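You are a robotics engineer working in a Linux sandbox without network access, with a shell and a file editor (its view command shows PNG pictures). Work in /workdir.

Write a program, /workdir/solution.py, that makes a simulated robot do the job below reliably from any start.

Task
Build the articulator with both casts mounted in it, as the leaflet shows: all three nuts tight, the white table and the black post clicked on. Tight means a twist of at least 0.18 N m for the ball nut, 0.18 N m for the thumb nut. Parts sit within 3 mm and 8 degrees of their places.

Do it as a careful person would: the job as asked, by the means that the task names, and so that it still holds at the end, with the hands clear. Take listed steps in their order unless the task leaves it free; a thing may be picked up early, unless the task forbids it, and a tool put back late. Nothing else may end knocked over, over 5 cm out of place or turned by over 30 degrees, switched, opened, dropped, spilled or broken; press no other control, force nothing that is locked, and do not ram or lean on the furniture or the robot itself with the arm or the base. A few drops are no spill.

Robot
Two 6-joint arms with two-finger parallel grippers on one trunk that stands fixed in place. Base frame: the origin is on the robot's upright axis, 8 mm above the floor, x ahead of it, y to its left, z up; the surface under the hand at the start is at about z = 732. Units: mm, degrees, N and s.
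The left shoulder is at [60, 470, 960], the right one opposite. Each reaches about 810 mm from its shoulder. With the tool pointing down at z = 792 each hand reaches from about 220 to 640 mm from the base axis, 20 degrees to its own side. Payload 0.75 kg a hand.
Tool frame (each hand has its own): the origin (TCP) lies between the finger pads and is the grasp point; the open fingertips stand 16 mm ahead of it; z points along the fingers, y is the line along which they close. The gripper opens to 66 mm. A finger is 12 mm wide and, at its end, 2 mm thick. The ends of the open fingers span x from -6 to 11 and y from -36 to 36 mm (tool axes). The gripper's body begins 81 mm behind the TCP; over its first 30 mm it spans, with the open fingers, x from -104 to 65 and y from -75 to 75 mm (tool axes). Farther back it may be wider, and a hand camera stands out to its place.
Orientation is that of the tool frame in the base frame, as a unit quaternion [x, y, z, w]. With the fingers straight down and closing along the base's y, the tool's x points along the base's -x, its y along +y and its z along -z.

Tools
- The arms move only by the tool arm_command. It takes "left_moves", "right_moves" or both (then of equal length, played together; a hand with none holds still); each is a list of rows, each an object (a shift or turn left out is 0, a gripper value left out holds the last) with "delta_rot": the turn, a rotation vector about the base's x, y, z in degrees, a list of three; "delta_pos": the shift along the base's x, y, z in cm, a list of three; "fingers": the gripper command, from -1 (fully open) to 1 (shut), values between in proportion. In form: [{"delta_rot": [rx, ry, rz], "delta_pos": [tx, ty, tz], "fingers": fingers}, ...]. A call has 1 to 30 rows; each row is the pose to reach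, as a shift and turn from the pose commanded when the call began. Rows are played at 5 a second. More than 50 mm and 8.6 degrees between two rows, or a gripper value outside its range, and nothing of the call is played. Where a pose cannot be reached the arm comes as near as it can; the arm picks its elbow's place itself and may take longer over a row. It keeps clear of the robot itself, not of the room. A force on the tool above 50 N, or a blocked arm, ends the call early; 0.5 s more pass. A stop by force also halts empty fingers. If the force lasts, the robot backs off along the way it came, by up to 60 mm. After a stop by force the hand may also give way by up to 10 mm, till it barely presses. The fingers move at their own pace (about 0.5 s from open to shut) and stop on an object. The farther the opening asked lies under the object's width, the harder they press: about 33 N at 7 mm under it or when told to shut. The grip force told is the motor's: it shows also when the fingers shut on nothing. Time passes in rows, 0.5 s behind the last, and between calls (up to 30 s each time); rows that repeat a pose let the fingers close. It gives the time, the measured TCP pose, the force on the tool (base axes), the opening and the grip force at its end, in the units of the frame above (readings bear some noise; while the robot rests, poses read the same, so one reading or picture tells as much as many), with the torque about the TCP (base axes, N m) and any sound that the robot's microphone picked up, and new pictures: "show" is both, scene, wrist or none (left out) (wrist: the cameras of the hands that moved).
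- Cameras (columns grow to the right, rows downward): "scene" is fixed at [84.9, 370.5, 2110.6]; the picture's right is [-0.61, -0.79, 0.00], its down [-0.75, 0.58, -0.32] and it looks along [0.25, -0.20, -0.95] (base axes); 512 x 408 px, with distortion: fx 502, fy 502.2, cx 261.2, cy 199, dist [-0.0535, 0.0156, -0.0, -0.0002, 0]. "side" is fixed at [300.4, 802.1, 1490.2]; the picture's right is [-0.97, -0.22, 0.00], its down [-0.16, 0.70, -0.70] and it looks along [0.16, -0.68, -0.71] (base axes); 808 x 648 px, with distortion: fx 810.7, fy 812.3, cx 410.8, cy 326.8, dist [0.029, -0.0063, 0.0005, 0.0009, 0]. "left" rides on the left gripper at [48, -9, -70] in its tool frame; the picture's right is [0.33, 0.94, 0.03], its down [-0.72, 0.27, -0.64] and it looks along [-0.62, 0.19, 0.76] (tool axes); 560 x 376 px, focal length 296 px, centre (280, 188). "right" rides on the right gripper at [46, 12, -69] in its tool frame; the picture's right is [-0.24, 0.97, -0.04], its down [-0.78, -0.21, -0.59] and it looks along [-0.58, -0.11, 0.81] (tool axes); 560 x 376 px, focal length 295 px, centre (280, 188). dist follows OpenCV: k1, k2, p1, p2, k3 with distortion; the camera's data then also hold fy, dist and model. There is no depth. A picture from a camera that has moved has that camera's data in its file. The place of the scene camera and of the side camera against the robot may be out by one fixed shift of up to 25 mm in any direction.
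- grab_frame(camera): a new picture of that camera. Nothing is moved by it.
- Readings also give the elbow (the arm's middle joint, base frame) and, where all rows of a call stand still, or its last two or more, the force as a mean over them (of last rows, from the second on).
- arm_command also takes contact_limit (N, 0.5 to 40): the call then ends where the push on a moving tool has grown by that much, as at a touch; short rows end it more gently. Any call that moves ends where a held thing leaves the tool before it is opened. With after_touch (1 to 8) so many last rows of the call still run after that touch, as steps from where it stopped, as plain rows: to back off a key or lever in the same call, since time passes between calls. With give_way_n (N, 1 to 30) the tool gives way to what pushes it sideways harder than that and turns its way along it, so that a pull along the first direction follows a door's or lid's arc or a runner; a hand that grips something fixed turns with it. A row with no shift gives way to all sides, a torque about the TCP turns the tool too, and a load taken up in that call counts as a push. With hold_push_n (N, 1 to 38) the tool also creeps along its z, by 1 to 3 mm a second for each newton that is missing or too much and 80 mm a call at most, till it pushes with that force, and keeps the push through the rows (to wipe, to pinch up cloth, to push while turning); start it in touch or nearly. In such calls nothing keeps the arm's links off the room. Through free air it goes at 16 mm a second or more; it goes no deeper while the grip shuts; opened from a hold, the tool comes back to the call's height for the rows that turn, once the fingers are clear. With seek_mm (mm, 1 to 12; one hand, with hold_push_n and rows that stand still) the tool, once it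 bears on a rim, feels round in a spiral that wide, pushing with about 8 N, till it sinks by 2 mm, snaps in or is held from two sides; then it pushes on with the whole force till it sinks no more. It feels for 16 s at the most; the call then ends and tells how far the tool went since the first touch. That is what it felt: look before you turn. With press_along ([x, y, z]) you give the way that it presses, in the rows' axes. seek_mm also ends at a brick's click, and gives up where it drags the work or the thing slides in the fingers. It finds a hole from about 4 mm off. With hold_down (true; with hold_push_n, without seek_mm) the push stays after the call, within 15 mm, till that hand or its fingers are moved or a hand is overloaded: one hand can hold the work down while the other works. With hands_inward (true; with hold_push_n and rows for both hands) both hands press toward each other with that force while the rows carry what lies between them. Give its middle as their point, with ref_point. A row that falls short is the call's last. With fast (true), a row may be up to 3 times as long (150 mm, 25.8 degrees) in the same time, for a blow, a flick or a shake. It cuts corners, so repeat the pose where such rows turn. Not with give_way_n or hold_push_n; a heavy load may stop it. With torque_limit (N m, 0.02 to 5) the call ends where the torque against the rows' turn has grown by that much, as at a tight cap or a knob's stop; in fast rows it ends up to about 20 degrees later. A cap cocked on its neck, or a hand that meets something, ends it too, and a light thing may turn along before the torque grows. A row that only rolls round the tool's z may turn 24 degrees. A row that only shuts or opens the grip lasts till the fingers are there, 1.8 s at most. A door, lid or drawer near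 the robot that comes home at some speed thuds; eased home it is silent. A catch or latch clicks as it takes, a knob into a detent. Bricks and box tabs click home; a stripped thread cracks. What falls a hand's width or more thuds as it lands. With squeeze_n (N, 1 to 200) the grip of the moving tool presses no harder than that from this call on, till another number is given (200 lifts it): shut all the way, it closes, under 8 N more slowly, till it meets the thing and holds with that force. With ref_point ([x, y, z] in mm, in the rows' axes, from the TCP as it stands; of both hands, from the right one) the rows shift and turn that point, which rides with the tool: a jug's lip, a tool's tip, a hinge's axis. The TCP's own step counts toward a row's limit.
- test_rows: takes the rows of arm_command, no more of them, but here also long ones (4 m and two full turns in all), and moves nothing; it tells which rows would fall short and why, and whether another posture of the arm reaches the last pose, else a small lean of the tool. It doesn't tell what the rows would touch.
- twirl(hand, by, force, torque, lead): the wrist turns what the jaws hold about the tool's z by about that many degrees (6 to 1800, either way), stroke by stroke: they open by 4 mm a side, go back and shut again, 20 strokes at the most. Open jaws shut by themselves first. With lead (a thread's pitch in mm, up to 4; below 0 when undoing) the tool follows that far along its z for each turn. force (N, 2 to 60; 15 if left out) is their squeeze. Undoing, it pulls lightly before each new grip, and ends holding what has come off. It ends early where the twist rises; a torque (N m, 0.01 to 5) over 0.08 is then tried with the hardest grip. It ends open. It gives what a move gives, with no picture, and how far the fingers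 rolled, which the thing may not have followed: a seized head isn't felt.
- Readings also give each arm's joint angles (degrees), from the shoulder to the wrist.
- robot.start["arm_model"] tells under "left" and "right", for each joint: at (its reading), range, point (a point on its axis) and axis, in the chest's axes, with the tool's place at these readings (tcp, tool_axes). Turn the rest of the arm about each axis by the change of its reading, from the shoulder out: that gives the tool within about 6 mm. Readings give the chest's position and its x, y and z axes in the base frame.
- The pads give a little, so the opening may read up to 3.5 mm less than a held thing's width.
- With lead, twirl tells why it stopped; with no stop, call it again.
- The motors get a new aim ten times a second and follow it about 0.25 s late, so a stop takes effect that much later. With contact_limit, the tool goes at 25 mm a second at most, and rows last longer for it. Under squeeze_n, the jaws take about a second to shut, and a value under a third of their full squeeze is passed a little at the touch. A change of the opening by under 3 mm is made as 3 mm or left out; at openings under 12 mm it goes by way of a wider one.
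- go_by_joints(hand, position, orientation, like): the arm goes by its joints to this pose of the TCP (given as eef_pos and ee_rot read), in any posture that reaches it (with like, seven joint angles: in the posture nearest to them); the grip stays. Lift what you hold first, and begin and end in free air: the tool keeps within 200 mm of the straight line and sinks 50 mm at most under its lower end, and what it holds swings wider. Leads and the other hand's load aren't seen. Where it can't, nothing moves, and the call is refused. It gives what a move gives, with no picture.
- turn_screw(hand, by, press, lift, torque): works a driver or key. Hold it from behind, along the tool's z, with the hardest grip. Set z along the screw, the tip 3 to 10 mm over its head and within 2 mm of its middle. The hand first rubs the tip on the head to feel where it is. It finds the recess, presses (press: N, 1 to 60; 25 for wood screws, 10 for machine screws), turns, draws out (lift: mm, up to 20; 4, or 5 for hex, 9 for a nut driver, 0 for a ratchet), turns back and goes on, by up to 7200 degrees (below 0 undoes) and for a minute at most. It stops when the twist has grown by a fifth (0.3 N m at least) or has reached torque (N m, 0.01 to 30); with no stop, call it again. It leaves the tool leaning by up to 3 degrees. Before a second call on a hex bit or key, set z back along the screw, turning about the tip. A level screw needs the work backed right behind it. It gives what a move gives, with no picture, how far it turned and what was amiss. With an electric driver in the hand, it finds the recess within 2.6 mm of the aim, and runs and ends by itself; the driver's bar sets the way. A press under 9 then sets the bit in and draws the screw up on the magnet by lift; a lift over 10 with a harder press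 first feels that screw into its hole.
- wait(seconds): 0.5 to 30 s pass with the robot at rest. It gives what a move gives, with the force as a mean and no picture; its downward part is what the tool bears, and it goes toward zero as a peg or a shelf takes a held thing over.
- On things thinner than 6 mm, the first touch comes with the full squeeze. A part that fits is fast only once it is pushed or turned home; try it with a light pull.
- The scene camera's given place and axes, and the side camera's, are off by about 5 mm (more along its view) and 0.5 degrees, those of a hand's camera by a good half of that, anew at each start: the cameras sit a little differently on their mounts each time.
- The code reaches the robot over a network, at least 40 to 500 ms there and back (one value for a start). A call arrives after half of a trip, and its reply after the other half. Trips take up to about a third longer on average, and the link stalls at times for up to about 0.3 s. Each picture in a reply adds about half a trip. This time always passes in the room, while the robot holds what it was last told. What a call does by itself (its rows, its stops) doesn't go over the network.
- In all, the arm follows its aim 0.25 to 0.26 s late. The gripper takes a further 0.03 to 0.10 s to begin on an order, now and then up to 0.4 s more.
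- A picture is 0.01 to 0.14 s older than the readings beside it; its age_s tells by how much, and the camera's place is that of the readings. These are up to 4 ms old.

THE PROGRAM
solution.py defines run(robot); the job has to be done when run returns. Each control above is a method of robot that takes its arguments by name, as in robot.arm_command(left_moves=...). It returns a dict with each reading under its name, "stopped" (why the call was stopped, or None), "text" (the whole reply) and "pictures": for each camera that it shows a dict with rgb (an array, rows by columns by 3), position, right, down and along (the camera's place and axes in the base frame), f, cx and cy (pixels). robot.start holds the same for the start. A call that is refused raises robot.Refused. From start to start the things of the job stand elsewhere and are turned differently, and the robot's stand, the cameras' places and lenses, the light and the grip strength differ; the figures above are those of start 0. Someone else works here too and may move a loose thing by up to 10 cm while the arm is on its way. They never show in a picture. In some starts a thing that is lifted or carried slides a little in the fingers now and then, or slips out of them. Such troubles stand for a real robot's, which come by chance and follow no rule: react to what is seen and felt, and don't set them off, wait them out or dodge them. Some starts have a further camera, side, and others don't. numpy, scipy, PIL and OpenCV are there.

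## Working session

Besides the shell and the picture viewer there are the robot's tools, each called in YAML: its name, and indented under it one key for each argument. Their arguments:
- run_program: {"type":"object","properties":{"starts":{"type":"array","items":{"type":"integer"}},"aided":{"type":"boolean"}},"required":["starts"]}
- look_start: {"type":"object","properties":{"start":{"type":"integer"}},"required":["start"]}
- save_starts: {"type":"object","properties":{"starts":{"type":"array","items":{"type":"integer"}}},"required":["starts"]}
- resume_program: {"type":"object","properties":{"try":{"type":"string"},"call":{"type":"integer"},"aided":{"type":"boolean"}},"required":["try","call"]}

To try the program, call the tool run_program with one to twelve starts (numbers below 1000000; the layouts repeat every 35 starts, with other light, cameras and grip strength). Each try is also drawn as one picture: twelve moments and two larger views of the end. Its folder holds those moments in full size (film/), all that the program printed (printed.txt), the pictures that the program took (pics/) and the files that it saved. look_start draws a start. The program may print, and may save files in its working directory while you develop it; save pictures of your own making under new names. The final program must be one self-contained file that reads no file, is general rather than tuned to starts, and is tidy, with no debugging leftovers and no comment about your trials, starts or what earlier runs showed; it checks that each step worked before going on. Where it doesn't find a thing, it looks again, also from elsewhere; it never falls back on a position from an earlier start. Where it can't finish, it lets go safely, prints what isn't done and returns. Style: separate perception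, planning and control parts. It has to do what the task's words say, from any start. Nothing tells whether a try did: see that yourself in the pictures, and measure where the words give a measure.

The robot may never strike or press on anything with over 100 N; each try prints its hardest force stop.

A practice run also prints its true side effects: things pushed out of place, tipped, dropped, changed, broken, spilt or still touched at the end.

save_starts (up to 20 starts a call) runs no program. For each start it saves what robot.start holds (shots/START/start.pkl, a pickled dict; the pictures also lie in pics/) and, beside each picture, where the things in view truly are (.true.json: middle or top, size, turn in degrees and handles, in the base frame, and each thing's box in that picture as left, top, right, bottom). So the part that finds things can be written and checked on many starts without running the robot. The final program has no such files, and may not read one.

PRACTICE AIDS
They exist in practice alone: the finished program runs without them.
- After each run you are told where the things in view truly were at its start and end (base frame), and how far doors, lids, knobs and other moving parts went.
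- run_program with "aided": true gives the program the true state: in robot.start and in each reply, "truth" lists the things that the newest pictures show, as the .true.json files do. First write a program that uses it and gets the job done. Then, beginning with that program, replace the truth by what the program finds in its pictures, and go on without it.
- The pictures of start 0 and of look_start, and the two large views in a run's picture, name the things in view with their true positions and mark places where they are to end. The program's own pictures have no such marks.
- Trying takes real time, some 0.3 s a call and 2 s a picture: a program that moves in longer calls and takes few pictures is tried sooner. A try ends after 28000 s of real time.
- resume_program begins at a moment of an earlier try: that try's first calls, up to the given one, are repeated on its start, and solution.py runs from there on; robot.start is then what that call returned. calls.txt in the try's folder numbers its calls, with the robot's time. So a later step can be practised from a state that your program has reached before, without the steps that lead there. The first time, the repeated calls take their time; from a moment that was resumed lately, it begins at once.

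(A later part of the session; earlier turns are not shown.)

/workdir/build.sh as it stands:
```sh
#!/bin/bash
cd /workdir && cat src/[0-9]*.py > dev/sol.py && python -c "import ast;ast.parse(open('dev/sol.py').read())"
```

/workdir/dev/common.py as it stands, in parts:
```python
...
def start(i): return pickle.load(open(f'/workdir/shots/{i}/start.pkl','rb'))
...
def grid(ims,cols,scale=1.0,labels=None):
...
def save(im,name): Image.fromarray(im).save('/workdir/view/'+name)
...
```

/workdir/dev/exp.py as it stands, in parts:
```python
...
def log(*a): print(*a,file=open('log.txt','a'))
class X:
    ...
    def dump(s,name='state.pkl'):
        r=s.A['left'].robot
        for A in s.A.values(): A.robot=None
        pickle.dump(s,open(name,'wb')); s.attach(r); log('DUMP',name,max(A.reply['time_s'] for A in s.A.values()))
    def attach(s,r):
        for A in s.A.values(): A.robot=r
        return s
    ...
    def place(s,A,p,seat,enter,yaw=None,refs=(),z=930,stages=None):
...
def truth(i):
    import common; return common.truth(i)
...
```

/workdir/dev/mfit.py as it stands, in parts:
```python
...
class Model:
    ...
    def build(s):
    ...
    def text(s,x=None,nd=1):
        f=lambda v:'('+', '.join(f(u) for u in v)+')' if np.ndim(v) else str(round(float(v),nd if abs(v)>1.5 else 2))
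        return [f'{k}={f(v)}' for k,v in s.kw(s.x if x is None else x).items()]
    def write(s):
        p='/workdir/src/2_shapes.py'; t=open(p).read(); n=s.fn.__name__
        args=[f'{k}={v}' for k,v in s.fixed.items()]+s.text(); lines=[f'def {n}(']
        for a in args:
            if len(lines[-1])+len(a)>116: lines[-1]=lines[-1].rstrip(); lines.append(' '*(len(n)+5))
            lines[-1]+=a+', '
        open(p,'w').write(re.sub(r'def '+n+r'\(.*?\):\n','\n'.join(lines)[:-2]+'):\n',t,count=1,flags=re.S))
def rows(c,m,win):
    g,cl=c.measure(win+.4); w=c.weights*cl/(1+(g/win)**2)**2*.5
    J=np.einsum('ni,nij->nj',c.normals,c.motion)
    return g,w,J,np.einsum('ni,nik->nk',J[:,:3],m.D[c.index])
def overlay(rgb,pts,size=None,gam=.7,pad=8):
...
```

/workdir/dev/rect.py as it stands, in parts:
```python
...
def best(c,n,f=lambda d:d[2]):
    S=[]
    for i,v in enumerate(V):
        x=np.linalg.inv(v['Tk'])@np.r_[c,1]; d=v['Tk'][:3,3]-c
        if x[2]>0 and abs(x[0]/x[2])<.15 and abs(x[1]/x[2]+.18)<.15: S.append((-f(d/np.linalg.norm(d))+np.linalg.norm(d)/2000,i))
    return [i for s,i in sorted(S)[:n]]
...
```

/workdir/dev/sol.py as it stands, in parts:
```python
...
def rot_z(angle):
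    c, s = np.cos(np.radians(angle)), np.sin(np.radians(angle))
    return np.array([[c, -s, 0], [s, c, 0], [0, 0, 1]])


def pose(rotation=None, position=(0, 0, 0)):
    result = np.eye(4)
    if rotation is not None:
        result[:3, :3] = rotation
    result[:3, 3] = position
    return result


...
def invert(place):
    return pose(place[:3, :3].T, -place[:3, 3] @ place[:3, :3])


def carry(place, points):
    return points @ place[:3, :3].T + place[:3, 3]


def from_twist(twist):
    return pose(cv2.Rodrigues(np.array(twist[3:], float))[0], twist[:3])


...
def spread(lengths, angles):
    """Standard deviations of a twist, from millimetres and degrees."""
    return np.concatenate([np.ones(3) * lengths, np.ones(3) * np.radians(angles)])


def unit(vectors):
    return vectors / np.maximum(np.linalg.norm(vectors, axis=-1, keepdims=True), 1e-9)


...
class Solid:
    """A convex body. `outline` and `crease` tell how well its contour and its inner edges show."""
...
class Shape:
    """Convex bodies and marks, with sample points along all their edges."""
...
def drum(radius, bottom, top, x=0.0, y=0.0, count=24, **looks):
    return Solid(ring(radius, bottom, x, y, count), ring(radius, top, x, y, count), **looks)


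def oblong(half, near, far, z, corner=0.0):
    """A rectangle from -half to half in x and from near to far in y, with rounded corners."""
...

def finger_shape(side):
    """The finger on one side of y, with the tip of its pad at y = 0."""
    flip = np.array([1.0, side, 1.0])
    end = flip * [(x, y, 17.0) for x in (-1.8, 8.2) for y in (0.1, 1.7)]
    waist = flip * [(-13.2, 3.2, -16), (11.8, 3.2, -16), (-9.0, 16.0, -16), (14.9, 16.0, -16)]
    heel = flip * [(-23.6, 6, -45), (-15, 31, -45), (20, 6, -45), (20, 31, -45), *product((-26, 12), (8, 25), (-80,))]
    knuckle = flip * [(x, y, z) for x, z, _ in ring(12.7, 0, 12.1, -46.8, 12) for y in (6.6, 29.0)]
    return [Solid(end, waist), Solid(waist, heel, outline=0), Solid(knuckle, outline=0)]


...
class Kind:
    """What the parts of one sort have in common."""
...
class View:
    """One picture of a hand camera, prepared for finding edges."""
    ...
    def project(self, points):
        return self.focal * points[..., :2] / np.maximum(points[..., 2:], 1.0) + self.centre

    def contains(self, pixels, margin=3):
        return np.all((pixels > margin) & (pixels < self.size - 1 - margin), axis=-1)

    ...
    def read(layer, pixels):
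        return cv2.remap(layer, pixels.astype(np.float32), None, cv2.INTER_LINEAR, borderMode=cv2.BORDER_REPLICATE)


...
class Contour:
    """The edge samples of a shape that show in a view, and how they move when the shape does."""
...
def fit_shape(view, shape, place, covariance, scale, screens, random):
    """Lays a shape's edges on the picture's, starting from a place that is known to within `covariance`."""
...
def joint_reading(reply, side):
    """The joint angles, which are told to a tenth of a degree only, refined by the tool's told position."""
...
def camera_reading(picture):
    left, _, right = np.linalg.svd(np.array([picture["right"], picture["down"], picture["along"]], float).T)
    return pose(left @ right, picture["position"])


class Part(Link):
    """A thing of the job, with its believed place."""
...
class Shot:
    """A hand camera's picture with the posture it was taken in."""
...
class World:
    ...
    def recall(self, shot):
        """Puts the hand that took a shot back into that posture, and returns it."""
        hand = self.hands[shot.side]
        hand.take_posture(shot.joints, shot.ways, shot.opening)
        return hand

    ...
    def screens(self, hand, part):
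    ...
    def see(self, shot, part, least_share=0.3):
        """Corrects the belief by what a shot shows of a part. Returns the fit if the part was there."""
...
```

```bash
cd /workdir/dev; cat > off.py <<'E'
# offline worlds from logged surveys
from exp import *
import common
from common import grid,save
class Fake:
    def __init__(s,st): s.start=st
def offline(i,step=1):
    fn=f'/workdir/dev/w{i}.pkl'
    L=pickle.load(open(f'/workdir/runs/006_start{i}/log.pkl','rb')); shots=[]
    for h in ('left','right'):
        last=joint_reading(common.start(i),h)
        for k,r in enumerate(L[h]):
            q=joint_reading(r,h); w=np.sign(q-last)*(abs(q-last)>.2); last=q
            if k%step==0: shots.append(Shot(h,View(r['pictures'][h]),q,w,r[h+'_gripper_width']))
    import os
    if os.path.exists(fn): return pickle.load(open(fn,'rb')),shots
    x=X(Fake(common.start(i)),common.truth(i))
    for sh in shots:
        for p in sorted(x.W.parts,key=lambda p:-np.ptp(p.shape.corners[:,0])): x.W.see(sh,p)
    x.attach(None); pickle.dump(x,open(fn,'wb')); return x,shots
def ortho(W,sh,box,z,res):
    C=invert(W.recall(sh).camera.place()); xs,ys=np.meshgrid(np.arange(box[1],box[0],-res),np.arange(box[3],box[2],-res),indexing='ij')
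    P=carry(C,np.stack([xs,ys,xs*0+z],-1)); u=sh.view.project(P); return sh.view.read(sh.view.image,u),sh.view.contains(u)&(P[...,2]>0)
E
rm -f ../view/a.png; OPENBLAS_NUM_THREADS=1 python - <<'E'
from off import *
ims=[]
for i in (0,1,20):
    x,S=offline(i); W=x.W; print(W.scale,W.bench_height)
    for name,d,r in (('incisal pin',(0,60,10),110),('upper arm',(20,0,0),110),('wax bite',(0,0,0),60)):
        c=x.P[name][0].place()[:3,3]+d; c[2]=W.bench_height+10; best=[]
        for sh in S:
            P=carry(invert(W.recall(sh).camera.place()),c); u=sh.view.project(P)
            if P[2]>50: best.append((np.linalg.norm((u-(280,110))*(.5,1))+P[2]*.3,u,P[2],sh))
        for _,u,z,sh in sorted(best,key=lambda b:b[0])[:2 if name!='wax bite' else 1]:
            k=160/(r*296/z); ims.append(cv2.warpAffine((255*(sh.view.image/255)**.6).astype(np.uint8),np.array([[k,0,160-k*u[0]],[0,k,160-k*u[1]]]),(320,320),flags=cv2.INTER_CUBIC))
    del S
save(grid(ims,5),'a.png')
E
```

```text
Traceback (most recent call last):
  File "<stdin>", line 4, in <module>
  File "/workdir/dev/off.py", line 13, in offline
    q=joint_reading(r,h); w=np.sign(q-last)*(abs(q-last)>.2); last=q
  File "/workdir/dev/sol.py", line 669, in joint_reading
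    joints = np.delete(np.array(reply[f"{side}_joint angles"], float), 2)
                                ~~~~~^^^^^^^^^^^^^^^^^^^^^^^^
KeyError: 'left_joint angles'
```

View /workdir/view/a.png

```text
The path /workdir/view/a.png does not exist. Please provide a valid path.
```

```bash
cd /workdir/dev; grep -n "log.pkl" -A6 ba.py | cut -c1-260 | head -12; python -c "
import pickle
L=pickle.load(open('/workdir/runs/006_start0/log.pkl','rb')); r=L['left'][0]; print({k:type(v).__name__ for k,v in r.items()})"
```

```text
{'q0': 'ndarray', 'Q': 'ndarray', 'q': 'ndarray', 'W': 'ndarray', 'stop': 'NoneType', 'ja': 'list'}
```

```bash
cd /workdir/dev; python -c "
import pickle,numpy as np
L=pickle.load(open('/workdir/runs/006_start0/log.pkl','rb')); print(len(L['left']),[i for i,r in enumerate(L['left']) if len(r)>6][:8]); r=[r for r in L['left'] if len(r)>6][0]; print({k:type(v).__name__ for k,v in r.items()}, r['q'],r['ja'])"; grep -n "006" *.py | cut -c1-330 | grep -v off.py | head -3
```

```text
121 [5, 6, 7, 8, 9, 10, 11, 12]
{'q0': 'ndarray', 'Q': 'ndarray', 'q': 'ndarray', 'W': 'ndarray', 'stop': 'NoneType', 'ja': 'list', 'pic': 'dict', 'truth': 'list'} [-18.99301425  10.6207991  106.40175264 -24.40056941  55.12125093
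  98.14086103] [18.9, 10.7, 0.0, 106.3, 24.4, 55.3, -98.3]
cal.py:14:    V,P=pickle.load(open(f'../runs/006_start{st}/sfm.pkl','rb'))
cmdfit.py:9:for run in('008_start21','006_start0'):
fric.py:3:r='/workdir/runs/006_start0'
```

```bash
cd /workdir/dev; sed -i "s/q=joint_reading(r,h); w=/q=r['q']; w=/; s/if k%step==0: shots.append(Shot(h,View(r\['pictures'\]\[h\]),q,w,r\[h+'_gripper_width'\]))/if 'pic' in r and k%step==0: shots.append(Shot(h,View(r['pic']),q,w,66.))/" off.py; cat > t1.py <<'E'
from off import *
ims=[]
for i in (0,1,20):
    x,S=offline(i); W=x.W; print(W.scale,W.bench_height)
    for name,d,r in (('incisal pin',(0,60,10),110),('upper arm',(20,0,0),110),('wax bite',(0,0,0),60)):
        c=x.P[name][0].place()[:3,3]+d; c[2]=W.bench_height+10; best=[]
        for sh in S:
            P=carry(invert(W.recall(sh).camera.place()),c); u=sh.view.project(P)
            if P[2]>50: best.append((np.linalg.norm((u-(280,110))*(.5,1))+P[2]*.3,u,P[2],sh))
        for _,u,z,sh in sorted(best,key=lambda b:b[0])[:2 if name!='wax bite' else 1]:
            k=160/(r*296/z); ims.append(cv2.warpAffine((255*(sh.view.image/255)**.6).astype(np.uint8),np.array([[k,0,160-k*u[0]],[0,k,160-k*u[1]]]),(320,320),flags=cv2.INTER_CUBIC))
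    del S
save(grid(ims,5),'a.png')
E
export OPENBLAS_NUM_THREADS=1; python t1.py
```

```text
1.001486082930685 732.6961304403211
0.9617057054936639 731.3453992682106
1.0154193745366147 737.2226512431498
```

View /workdir/view/a.png

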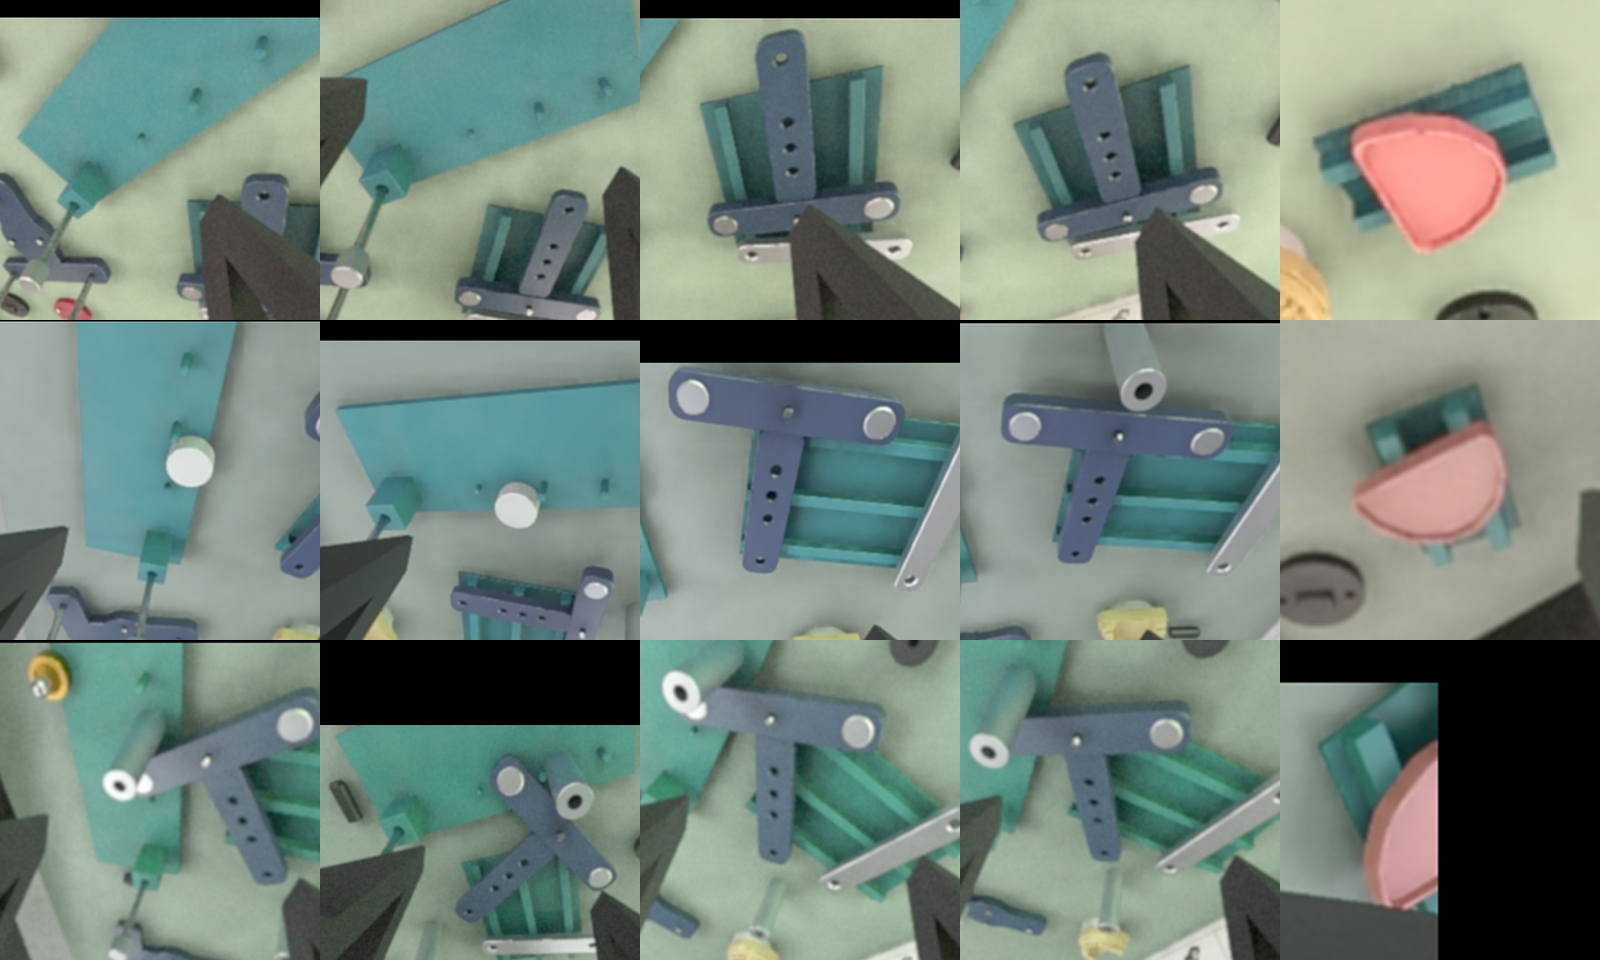

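```bash
cd /workdir/dev; cat > t1.py <<'E'
from off import *
ims=[]
for i in (0,1):
    x,S=offline(i); W=x.W
    for name,d,r,z in (('incisal pin',(-20,70,0),110,9.5),('upper arm',(20,-10,0),110,15.5),('wax bite',(0,0,0),55,15.5)):
        c=x.P[name][0].place()[:3,3]+d; c[2]=W.bench_height+z*W.scale; L=[]
        for sh in S:
            h=W.recall(sh); C=h.camera.place()
            if np.linalg.norm(C[:2,3]-c[:2])<170:
                im,ok=ortho(W,sh,(c[0]-r,c[0]+r,c[1]-r,c[1]+r),c[2],r/250); im=im[:500,:500]; ok=ok[:500,:500]&(im.max(2)>35); im[~ok]=np.nan; L.append(im)
        m=np.nan_to_num(np.nanmedian(L,0)); m=(255*(m/255)**.6).astype(np.uint8); m[::50,::5]=255; m[::5,::50]=255; ims.append(m)
    del S
save(grid(ims,3),'a.png')
E
export OPENBLAS_NUM_THREADS=1; rm -f ../view/a.png; python t1.py 2>/dev/null
```

```text
(no output)
```

View /workdir/view/a.png

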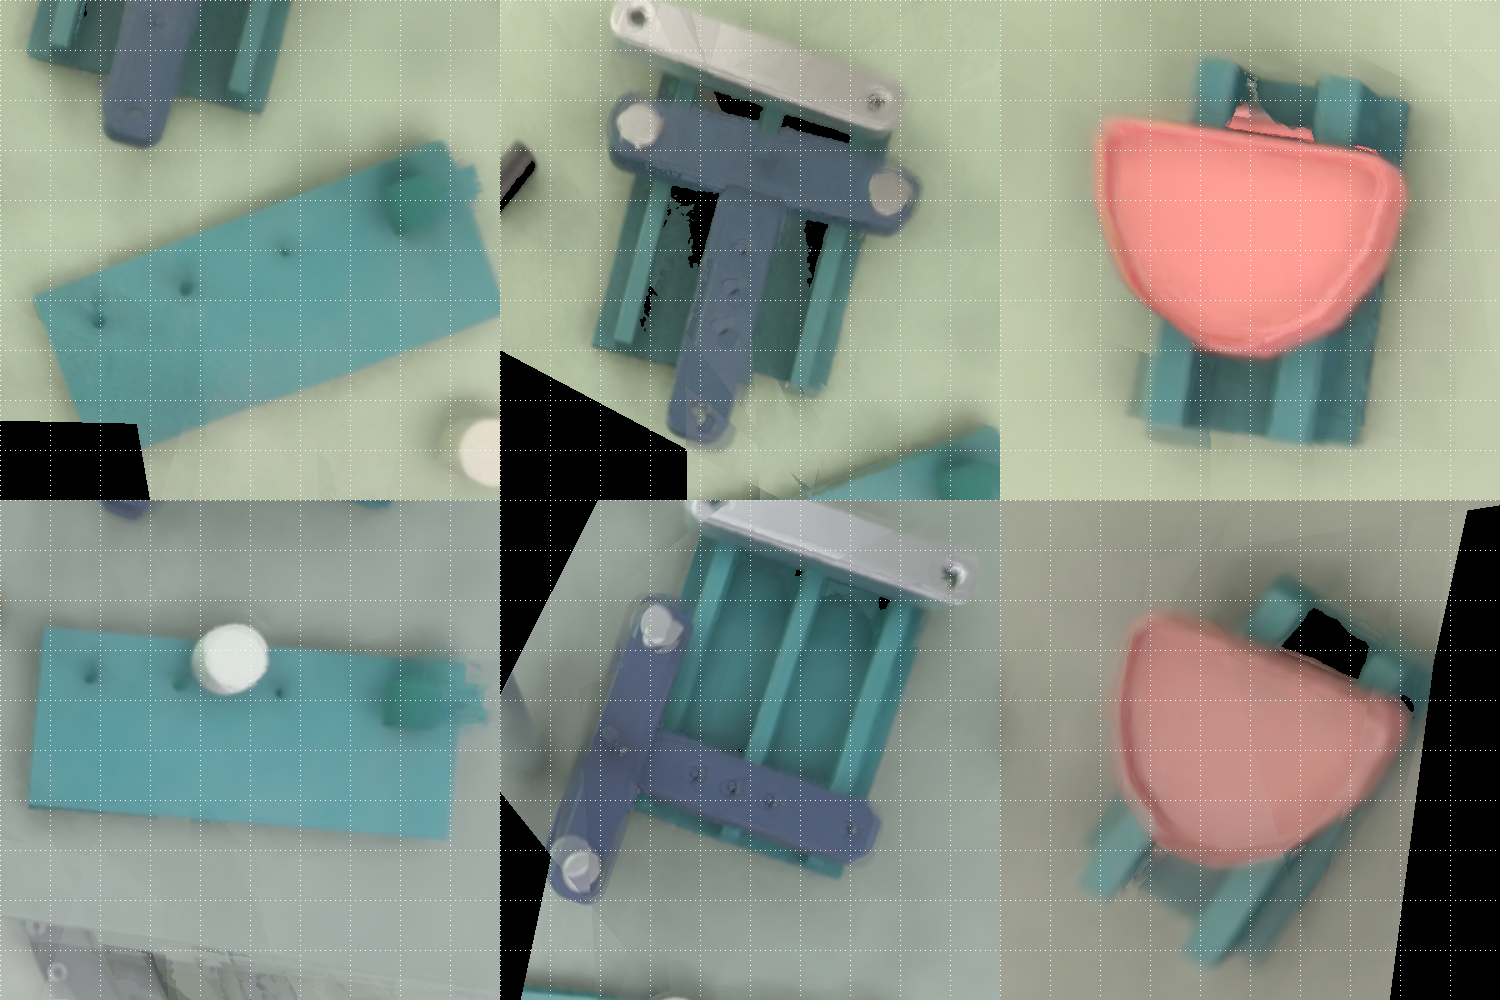

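```bash
cd /workdir/dev; cat > t2.py <<'E'
from off import *
def ray(p,u):
    K=np.array([[p['f'],0,p['cx']],[0,p.get('fy',p['f']),p['cy']],[0,0,1]]); n=cv2.undistortPoints(np.array([[u]],float),K,np.array(p['dist']))[0,0]
    C=camera_reading(p); return C[:3,3],unit(C[:3,:3]@np.r_[n,1])
def hit(p,u,z): o,d=ray(p,u); return o+d*(z-o[2])/d[2]
for i,z,a,b,c in ((0,732.6,(158,447),(288,238),(170,80)),(1,731.3,(127,438),(268,207),(127,16)),(3,747,(424,522),None,None)):
    p=common.start(i)['pictures']['side']
    if b is None: continue
    A,B=hit(p,a,z),hit(p,b,z); o,d=ray(p,c); e=unit(B-A); C=o+d*((B-o)@e)/(d@e); print(A,B,np.linalg.norm(A-B),C-B,np.linalg.norm(C-B))
p=common.start(2)['pictures']['side']
for u in ((222,70),(226,102)): print([hit(p,u,z) for z in (770,800,833)])
print(hit(p,(800,385),833),hit(p,(800,432),783))
p=common.start(3)['pictures']['side']; print(hit(p,(0,478),833),hit(p,(440,60),833),hit(p,(0,522),783))
ims=[]
for i in (0,2,5,9,15,21): ims.append((255*(common.start(i)['pictures']['scene']['rgb']/255)**.7).astype(np.uint8))
save(grid(ims,3),'a.png')
E
rm -f ../view/a.png; python t2.py
```

```text
[705.11 327.99 732.6 ] [683.08 -60.84 732.6 ] 389.45086218309183 [136.46  -7.73 230.21] 267.723414605167
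[728.77 130.99 731.3 ] [ 613.62 -289.27  731.3 ] 435.74988093508387 [142.47 -39.04 272.55] 310.006749739726
[array([ 120.59, -652.9 ,  770.  ]), array([ 145.45, -618.55,  800.  ]), array([ 172.79, -580.76,  833.  ])]
[array([ 179.3 , -583.48,  770.  ]), array([ 202.05, -551.62,  800.  ]), array([ 227.07, -516.58,  833.  ])]
[171.62 422.5  833.  ] [195.95 454.83 783.  ]
[ 166.89 -446.52  833.  ] [176.22 504.15 833.  ] [ 165.39 -471.55  783.  ]
```

View /workdir/view/a.png

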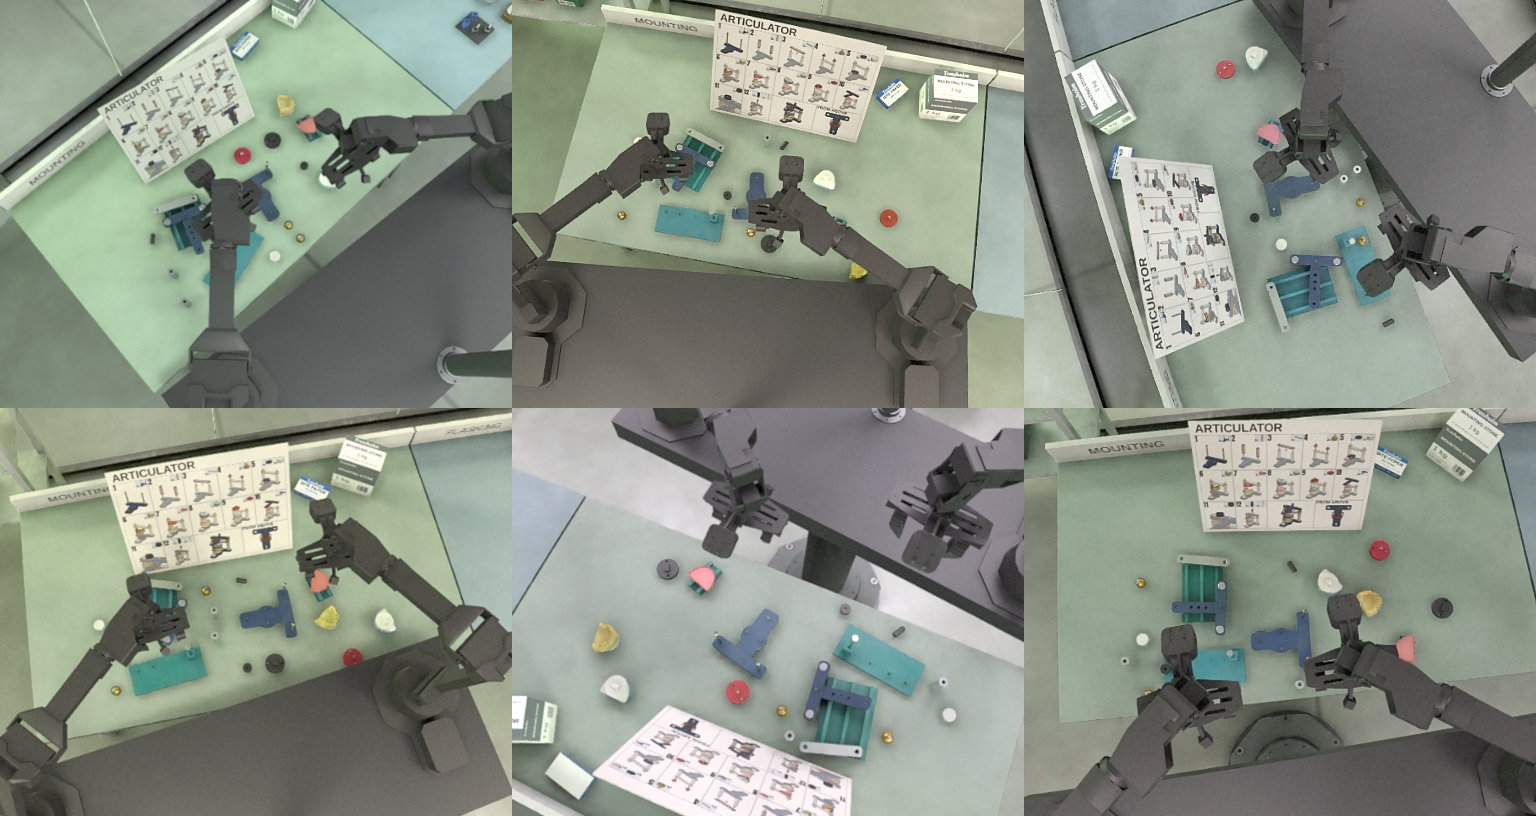

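```bash
cd /workdir; python - <<'E'
s=open('src/2_shapes.py').read()
s=s.replace('''def finger_shape(side):''','''def block(half_x, half_y, bottom, top, x=0.0, y=0.0, **looks):
    return Solid(*[oblong(half_x, -half_y, half_y, z) + (x, y, 0) for z in (bottom, top)], **looks)


def stand_shape(plate=(40.5, 95.5, 9.5), holder=(23.0, -73.5, 11.0, 11.0, 40.0),
                pegs=((23.0, -12.5, 2.0, 17.0), (23.0, 32.5, 3.0, 24.0), (23.0, 73.5, 3.0, 24.0))):
    return [block(plate[0], plate[1], 0, plate[2], crease=0.1),
            block(holder[2], holder[3], plate[2], holder[4], *holder[:2], outline=0.6, crease=0.2),
            *[drum(radius, plate[2], top, x, y, 8, outline=0.3) for x, y, radius, top in pegs]]


def rack_shape(plate=(50.0, 75.0, 4.0), rail=(4.0, 72.0, 15.5, 39.0)):
    return [block(plate[0], plate[1], 0, plate[2]),
            *[block(rail[0], rail[1], plate[2], rail[2], x * rail[3], outline=0.3, crease=0.1) for x in (-1, 0, 1)]]


def wax_rack_shape(plate=(25.0, 39.0, 4.0), rail=(4.0, 37.0, 15.5, 13.5)):
    return [block(plate[0], plate[1], 0, plate[2]),
            *[block(rail[0], rail[1], plate[2], rail[2], x * rail[3], outline=0.5, crease=0.2) for x in (-1, 1)]]


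def finger_shape(side):''')
s=s.rstrip()+'''
STAND = Kind("pin stand", Shape(stand_shape()), 360)
RACK = Kind("rack", Shape(rack_shape()), 180)
WAX_RACK = Kind("wax rack", Shape(wax_rack_shape()), 180)

'''
open('src/2_shapes.py','w').write(s)
E
./build.sh; cd dev; cat > fix.py <<'E'
from off import *
from mfit import Model,rows,overlay
import sol
M={'s':Model(stand_shape),'r':Model(rack_shape),'w':Model(wax_rack_shape)}
init={0:{'s':('incisal pin',(-20-18,70-8),20),'r':('upper arm',(20+18,-10-3),74),'w':('wax bite',(-1,-4),81)},1:{'s':('incisal pin',(-20+8,70+2),-4),'r':('upper arm',(20+24,-10-17),71),'w':('wax bite',(-5,-1),58)}}
D=[]
for i in (0,1):
    x,S=offline(i); W=x.W; P={}
    for k,(n,d,yaw) in init[i].items(): P[k]=pose(rot_z(yaw),np.r_[x.P[n][0].place()[:2,3]+d,W.bench_height])
    for k,T in P.items():
        V=[]
        for sh in S:
            h=W.recall(sh); C=invert(h.camera.place()); c=(C@T)[:3,3]
            if 80<c[2]<330 and sh.view.contains(sh.view.project(c),30):
                q=Part.__new__(Part); q.parent=None; q.local=T; q.shape=M[k].shape
                V.append((sh.view,C,[(a,b,1.) for a,b,_ in W.screens(h,q)]))
        D.append([k,T,W.scale,V[::max(1,len(V)//12)]])
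    del S
ims=[]
for k,m in M.items():
    E=[d for d in D if d[0]==k]; n=len(m.x)
    for win in (3,3,2.5,2,2,1.5,1.5,1,1,.8):
        H=np.diag(np.r_[np.ones(n)/9,np.ones(6)*.01]); g=np.r_[(m.x0-m.x)/9,np.zeros(6)]
        for j,d in enumerate(E):
            for view,C,scr in d[3]:
                c=Contour(view,m.shape,C@d[1],d[2],scr)
                if len(c.index)<5: continue
                r,w,J,K=rows(c,m,win); A=np.zeros((len(r),n+6)); A[:,:n]=K; A[:,n+3*j:n+3*j+3]=J[:,[0,1,5]]; H+=(A.T*w)@A; g+=(A.T*w)@r
        s=np.linalg.solve(H,g); m.x+=s[:n]; m.build()
        for j,d in enumerate(E): a=s[n+3*j:]; d[1]=d[1]@from_twist([a[0],a[1],0,0,0,a[2]])
    print(m.text()); m.write()
    for d in E:
        for view,C,scr in d[3][1::5][:2]:
            c=Contour(view,m.shape,C@d[1],d[2],scr); ims.append(overlay(view.image,c.pixels,380,.55))
save(grid(ims,4),'a.png')
E
rm -f ../view/a.png; OPENBLAS_NUM_THREADS=1 python fix.py
```

```text
['plate=(40.3, 96.6, 8.4)', 'holder=(22.4, -75.8, 10.5, 11.1, 38.8)', 'pegs=((22.2, -11.2, 1.2, 16.4), (21.5, 32.0, 3.1, 21.3), (19.5, 73.7, 2.8, 23.4))']
['plate=(51.0, 71.1, 5.2)', 'rail=(5.1, 69.3, 14.7, 38.0)']
['plate=(24.7, 40.0, 4.8)', 'rail=(4.3, 40.6, 15.6, 13.8)']
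```

View /workdir/view/a.png

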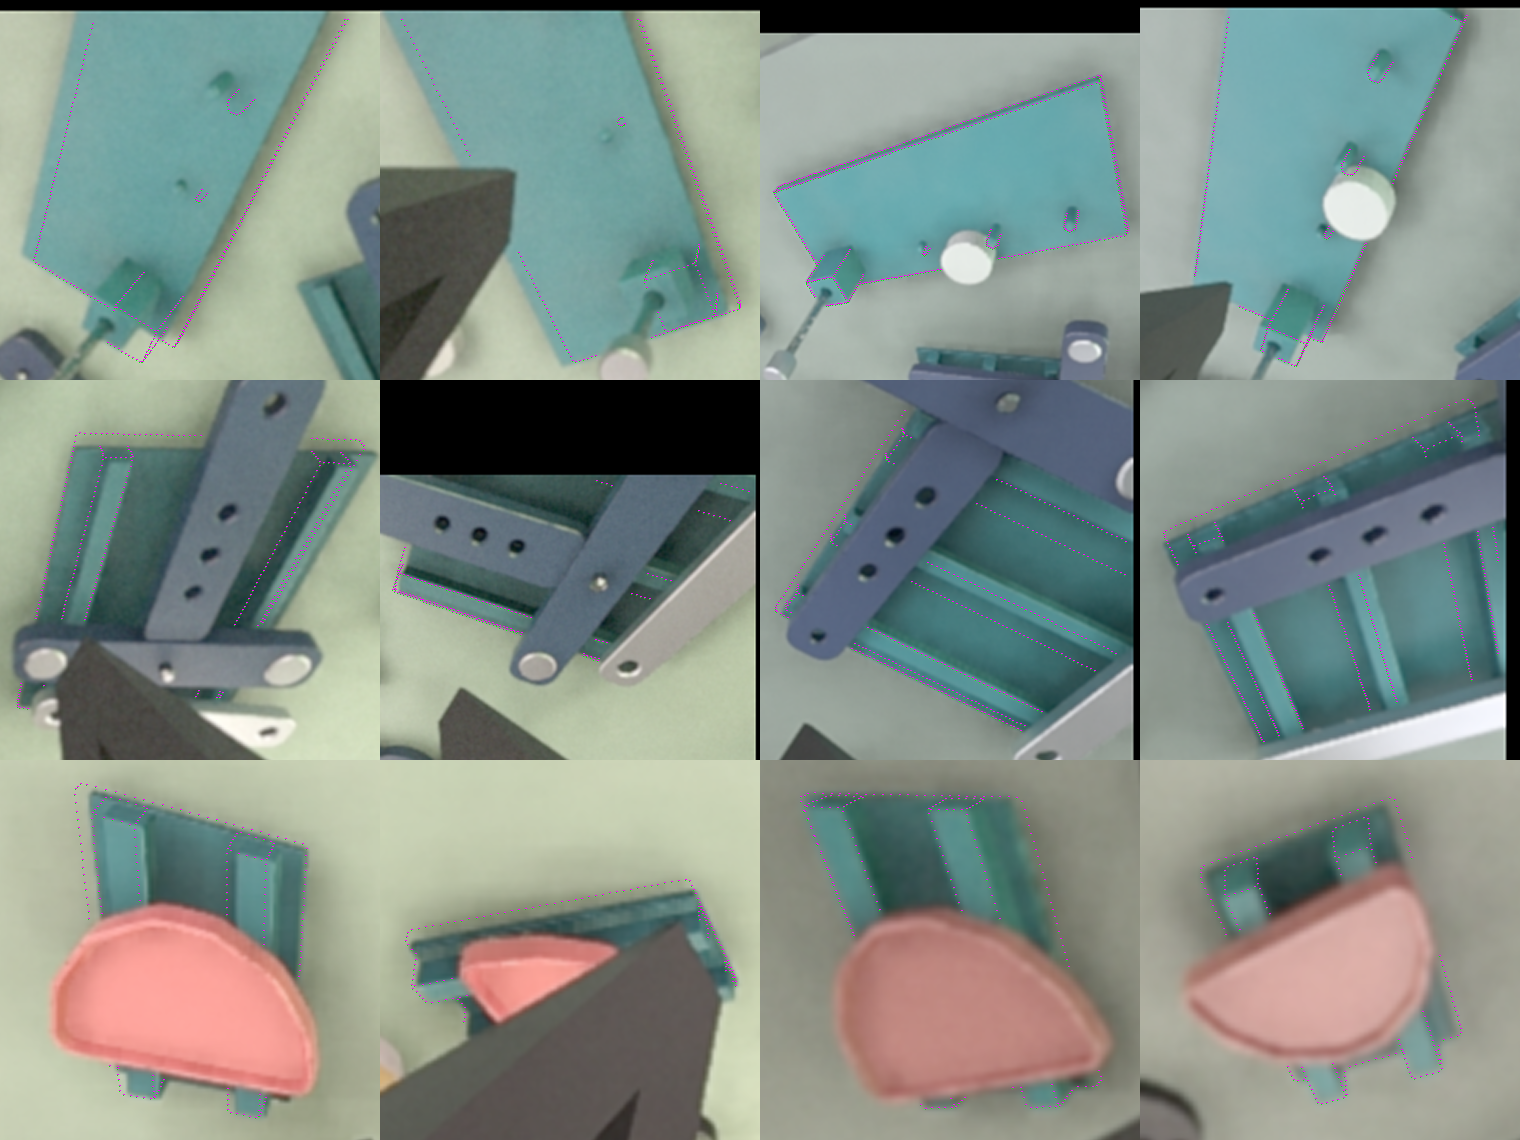

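```bash
cd /workdir; sed -i 's/plate=(51.0, 71.1, 5.2), rail=(5.1, 69.3, 14.7, 38.0)/plate=(50.0, 67.0, 5.2), rail=(4.0, 65.0, 15.5, 39.0)/; s/plate=(24.7, 40.0, 4.8), rail=(4.3, 40.6, 15.6, 13.8)/plate=(23.5, 40.0, 4.8), rail=(4.0, 40.0, 15.6, 13.8)/; s/(19.5, 73.7, 2.8, 23.4)/(21.5, 73.7, 2.8, 22.0)/' src/2_shapes.py; ./build.sh; cd dev; python - <<'E'
s=open('fix.py').read()
s=s.replace("    for win in (3,3,","""    for d in E:
        T=[d[1]]+[invert(C)@f.place for view,C,scr in d[3] for f in [fit_shape(view,m.shape,C@d[1],np.diag(spread((4,4,0),(0,0,2))**2),d[2],scr,np.random.default_rng(0))] if f]
        def sc(t):
            o=0
            for view,C,scr in d[3]:
                c=Contour(view,m.shape,C@t,d[2],scr)
                if len(c.index)>4: o+=rows(c,m,1.2)[1].sum()
            return o
        d[1]=max(T,key=sc)
    for win in (3,3,""")
open('fix.py','w').write(s)
E
rm -f ../view/a.png; OPENBLAS_NUM_THREADS=1 python fix.py
```

```text
['plate=(40.4, 96.6, 8.4)', 'holder=(19.3, -71.6, 10.6, 10.7, 42.8)', 'pegs=((21.8, -14.2, 0.02, 16.3), (19.6, 33.0, 2.8, 23.4), (19.4, 73.6, 2.8, 21.8))']
['plate=(50.3, 68.8, 5.2)', 'rail=(2.2, 67.4, 15.9, 38.3)']
['plate=(23.0, 40.1, 6.3)', 'rail=(4.2, 40.8, 14.2, 13.9)']
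```

View /workdir/view/a.png

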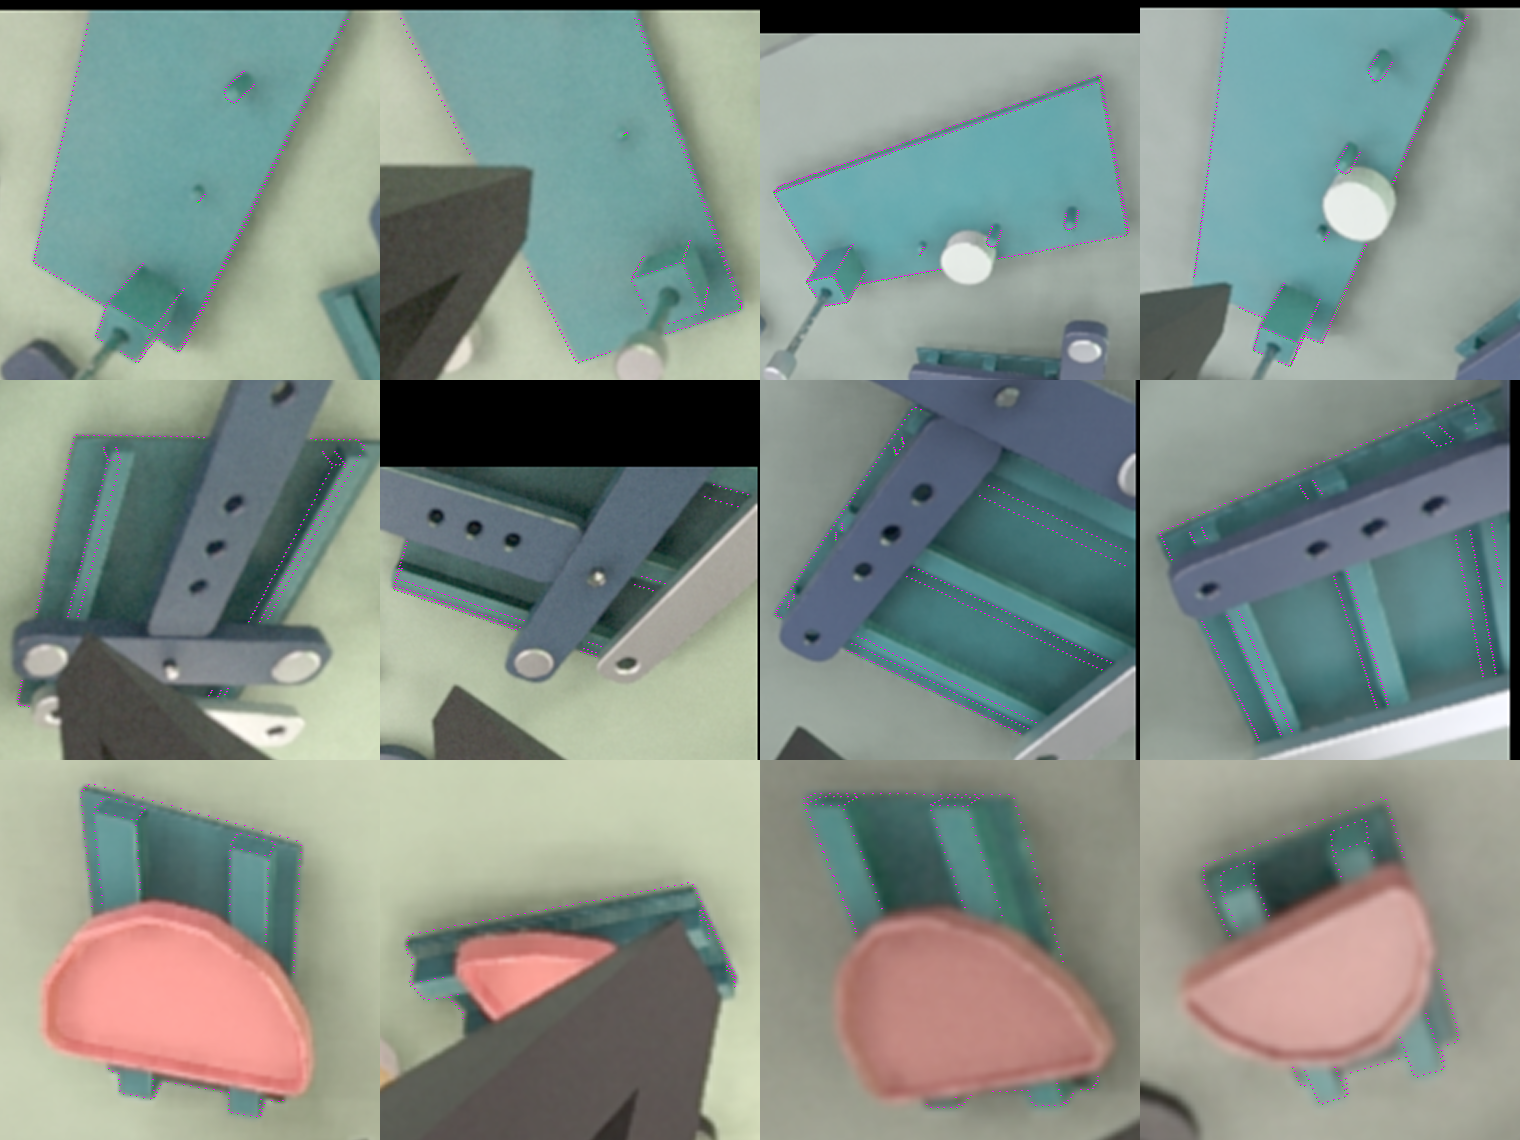

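```bash
cd /workdir; python - <<'E'
import re
s=open('src/2_shapes.py').read()
s=re.sub(r'def rack_shape\(.*?\):','def rack_shape(plate=(50.3, 68.8, 5.2), rail=(4.0, 67.0, 15.5), rails=(-43.0, -4.0, 39.0)):',s,count=1,flags=re.S)
s=s.replace("x * rail[3], outline=0.3, crease=0.1) for x in (-1, 0, 1)","x, outline=0.3, crease=0.1) for x in rails").replace("(21.8, -14.2, 0.02, 16.3)","(19.4, -12.0, 2.0, 15.0)")
open('src/2_shapes.py','w').write(s)
s=open('dev/fix.py').read()
s=s.replace("(20+18,-10-3),74","(20+18,-10-3),-106").replace("(20+24,-10-17),71","(20+24,-10-17),-109").replace("save(grid(ims,4)","save(grid(ims[4:8],4)")
open('dev/fix.py','w').write(s)
E
sed -i 's/rails=(-43.0, -4.0, 39.0)/rails=(-39.0, 4.0, 43.0)/' src/2_shapes.py; ./build.sh; cd dev; rm -f ../view/a.png; OPENBLAS_NUM_THREADS=1 python fix.py
```

```text
['plate=(40.4, 96.6, 8.4)', 'holder=(19.3, -71.6, 10.6, 10.7, 42.9)', 'pegs=((19.3, -13.2, 2.0, 10.2), (19.6, 33.1, 2.8, 23.5), (19.4, 73.6, 2.8, 21.0))']
['plate=(50.5, 68.8, 7.1)', 'rail=(4.2, 68.3, 16.0)', 'rails=(-38.5, 3.3, 45.0)']
['plate=(23.0, 40.1, 6.3)', 'rail=(4.2, 40.8, 14.2, 13.9)']
```

View /workdir/view/a.png

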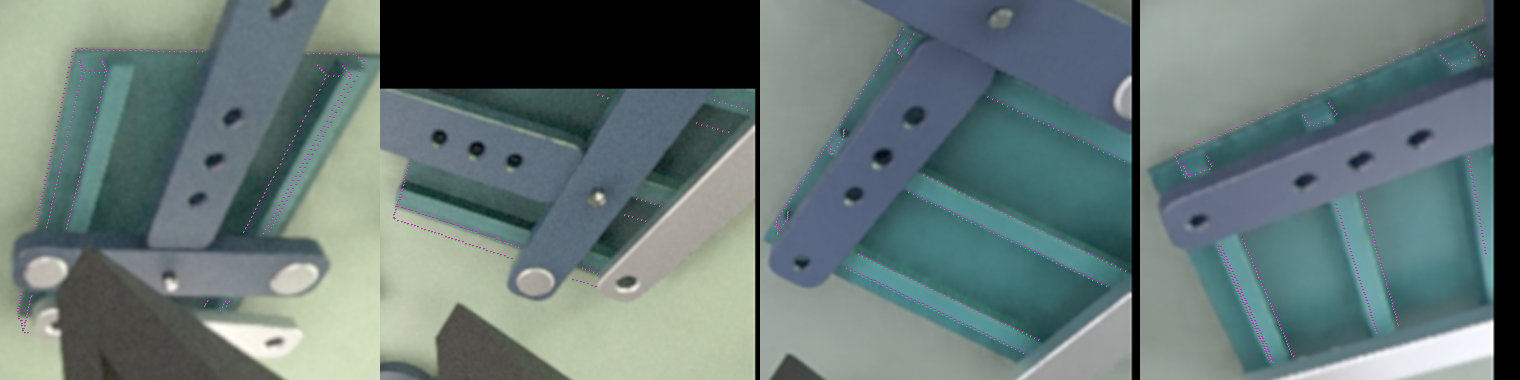

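```bash
cd /workdir; python - <<'E'
import re
s=open('src/2_shapes.py').read()
s=re.sub(r'def rack_shape\(.*?\):','def rack_shape(plate=(50.0, 69.0, 5.5), rail=(4.1, 68.5, 15.8, 41.8)):',s,count=1,flags=re.S)
s=s.replace("x, outline=0.3, crease=0.1) for x in rails","x * rail[3], outline=0.5, crease=0.5) for x in (-1, 0, 1)")
open('src/2_shapes.py','w').write(s)
E
./build.sh; cd dev; rm -f ../view/a.png; OPENBLAS_NUM_THREADS=1 python fix.py; cd ..; sed -i -E 's/\(19\.[0-9], -1[0-9]\.[0-9], [-0-9.]+, [0-9.]+\)/(19.3, -13.2, 2.0, 14.5)/' src/2_shapes.py; ./build.sh; grep -A1 "def stand_shape" src/2_shapes.py
```

```text
['plate=(40.4, 96.6, 8.4)', 'holder=(19.3, -71.6, 10.6, 10.7, 42.9)', 'pegs=((19.3, -13.4, 2.1, 9.3), (19.6, 33.1, 2.8, 23.5), (19.4, 73.7, 2.8, 19.1))']
['plate=(50.7, 70.2, 2.7)', 'rail=(4.3, 71.6, 15.9, 42.6)']
['plate=(23.0, 40.1, 6.3)', 'rail=(4.2, 40.8, 14.2, 13.9)']
def stand_shape(plate=(40.4, 96.6, 8.4), holder=(19.3, -71.6, 10.6, 10.7, 42.9),
                pegs=((19.3, -13.2, 2.0, 14.5), (19.6, 33.1, 2.8, 23.5), (19.4, 73.7, 2.8, 19.1))):
```

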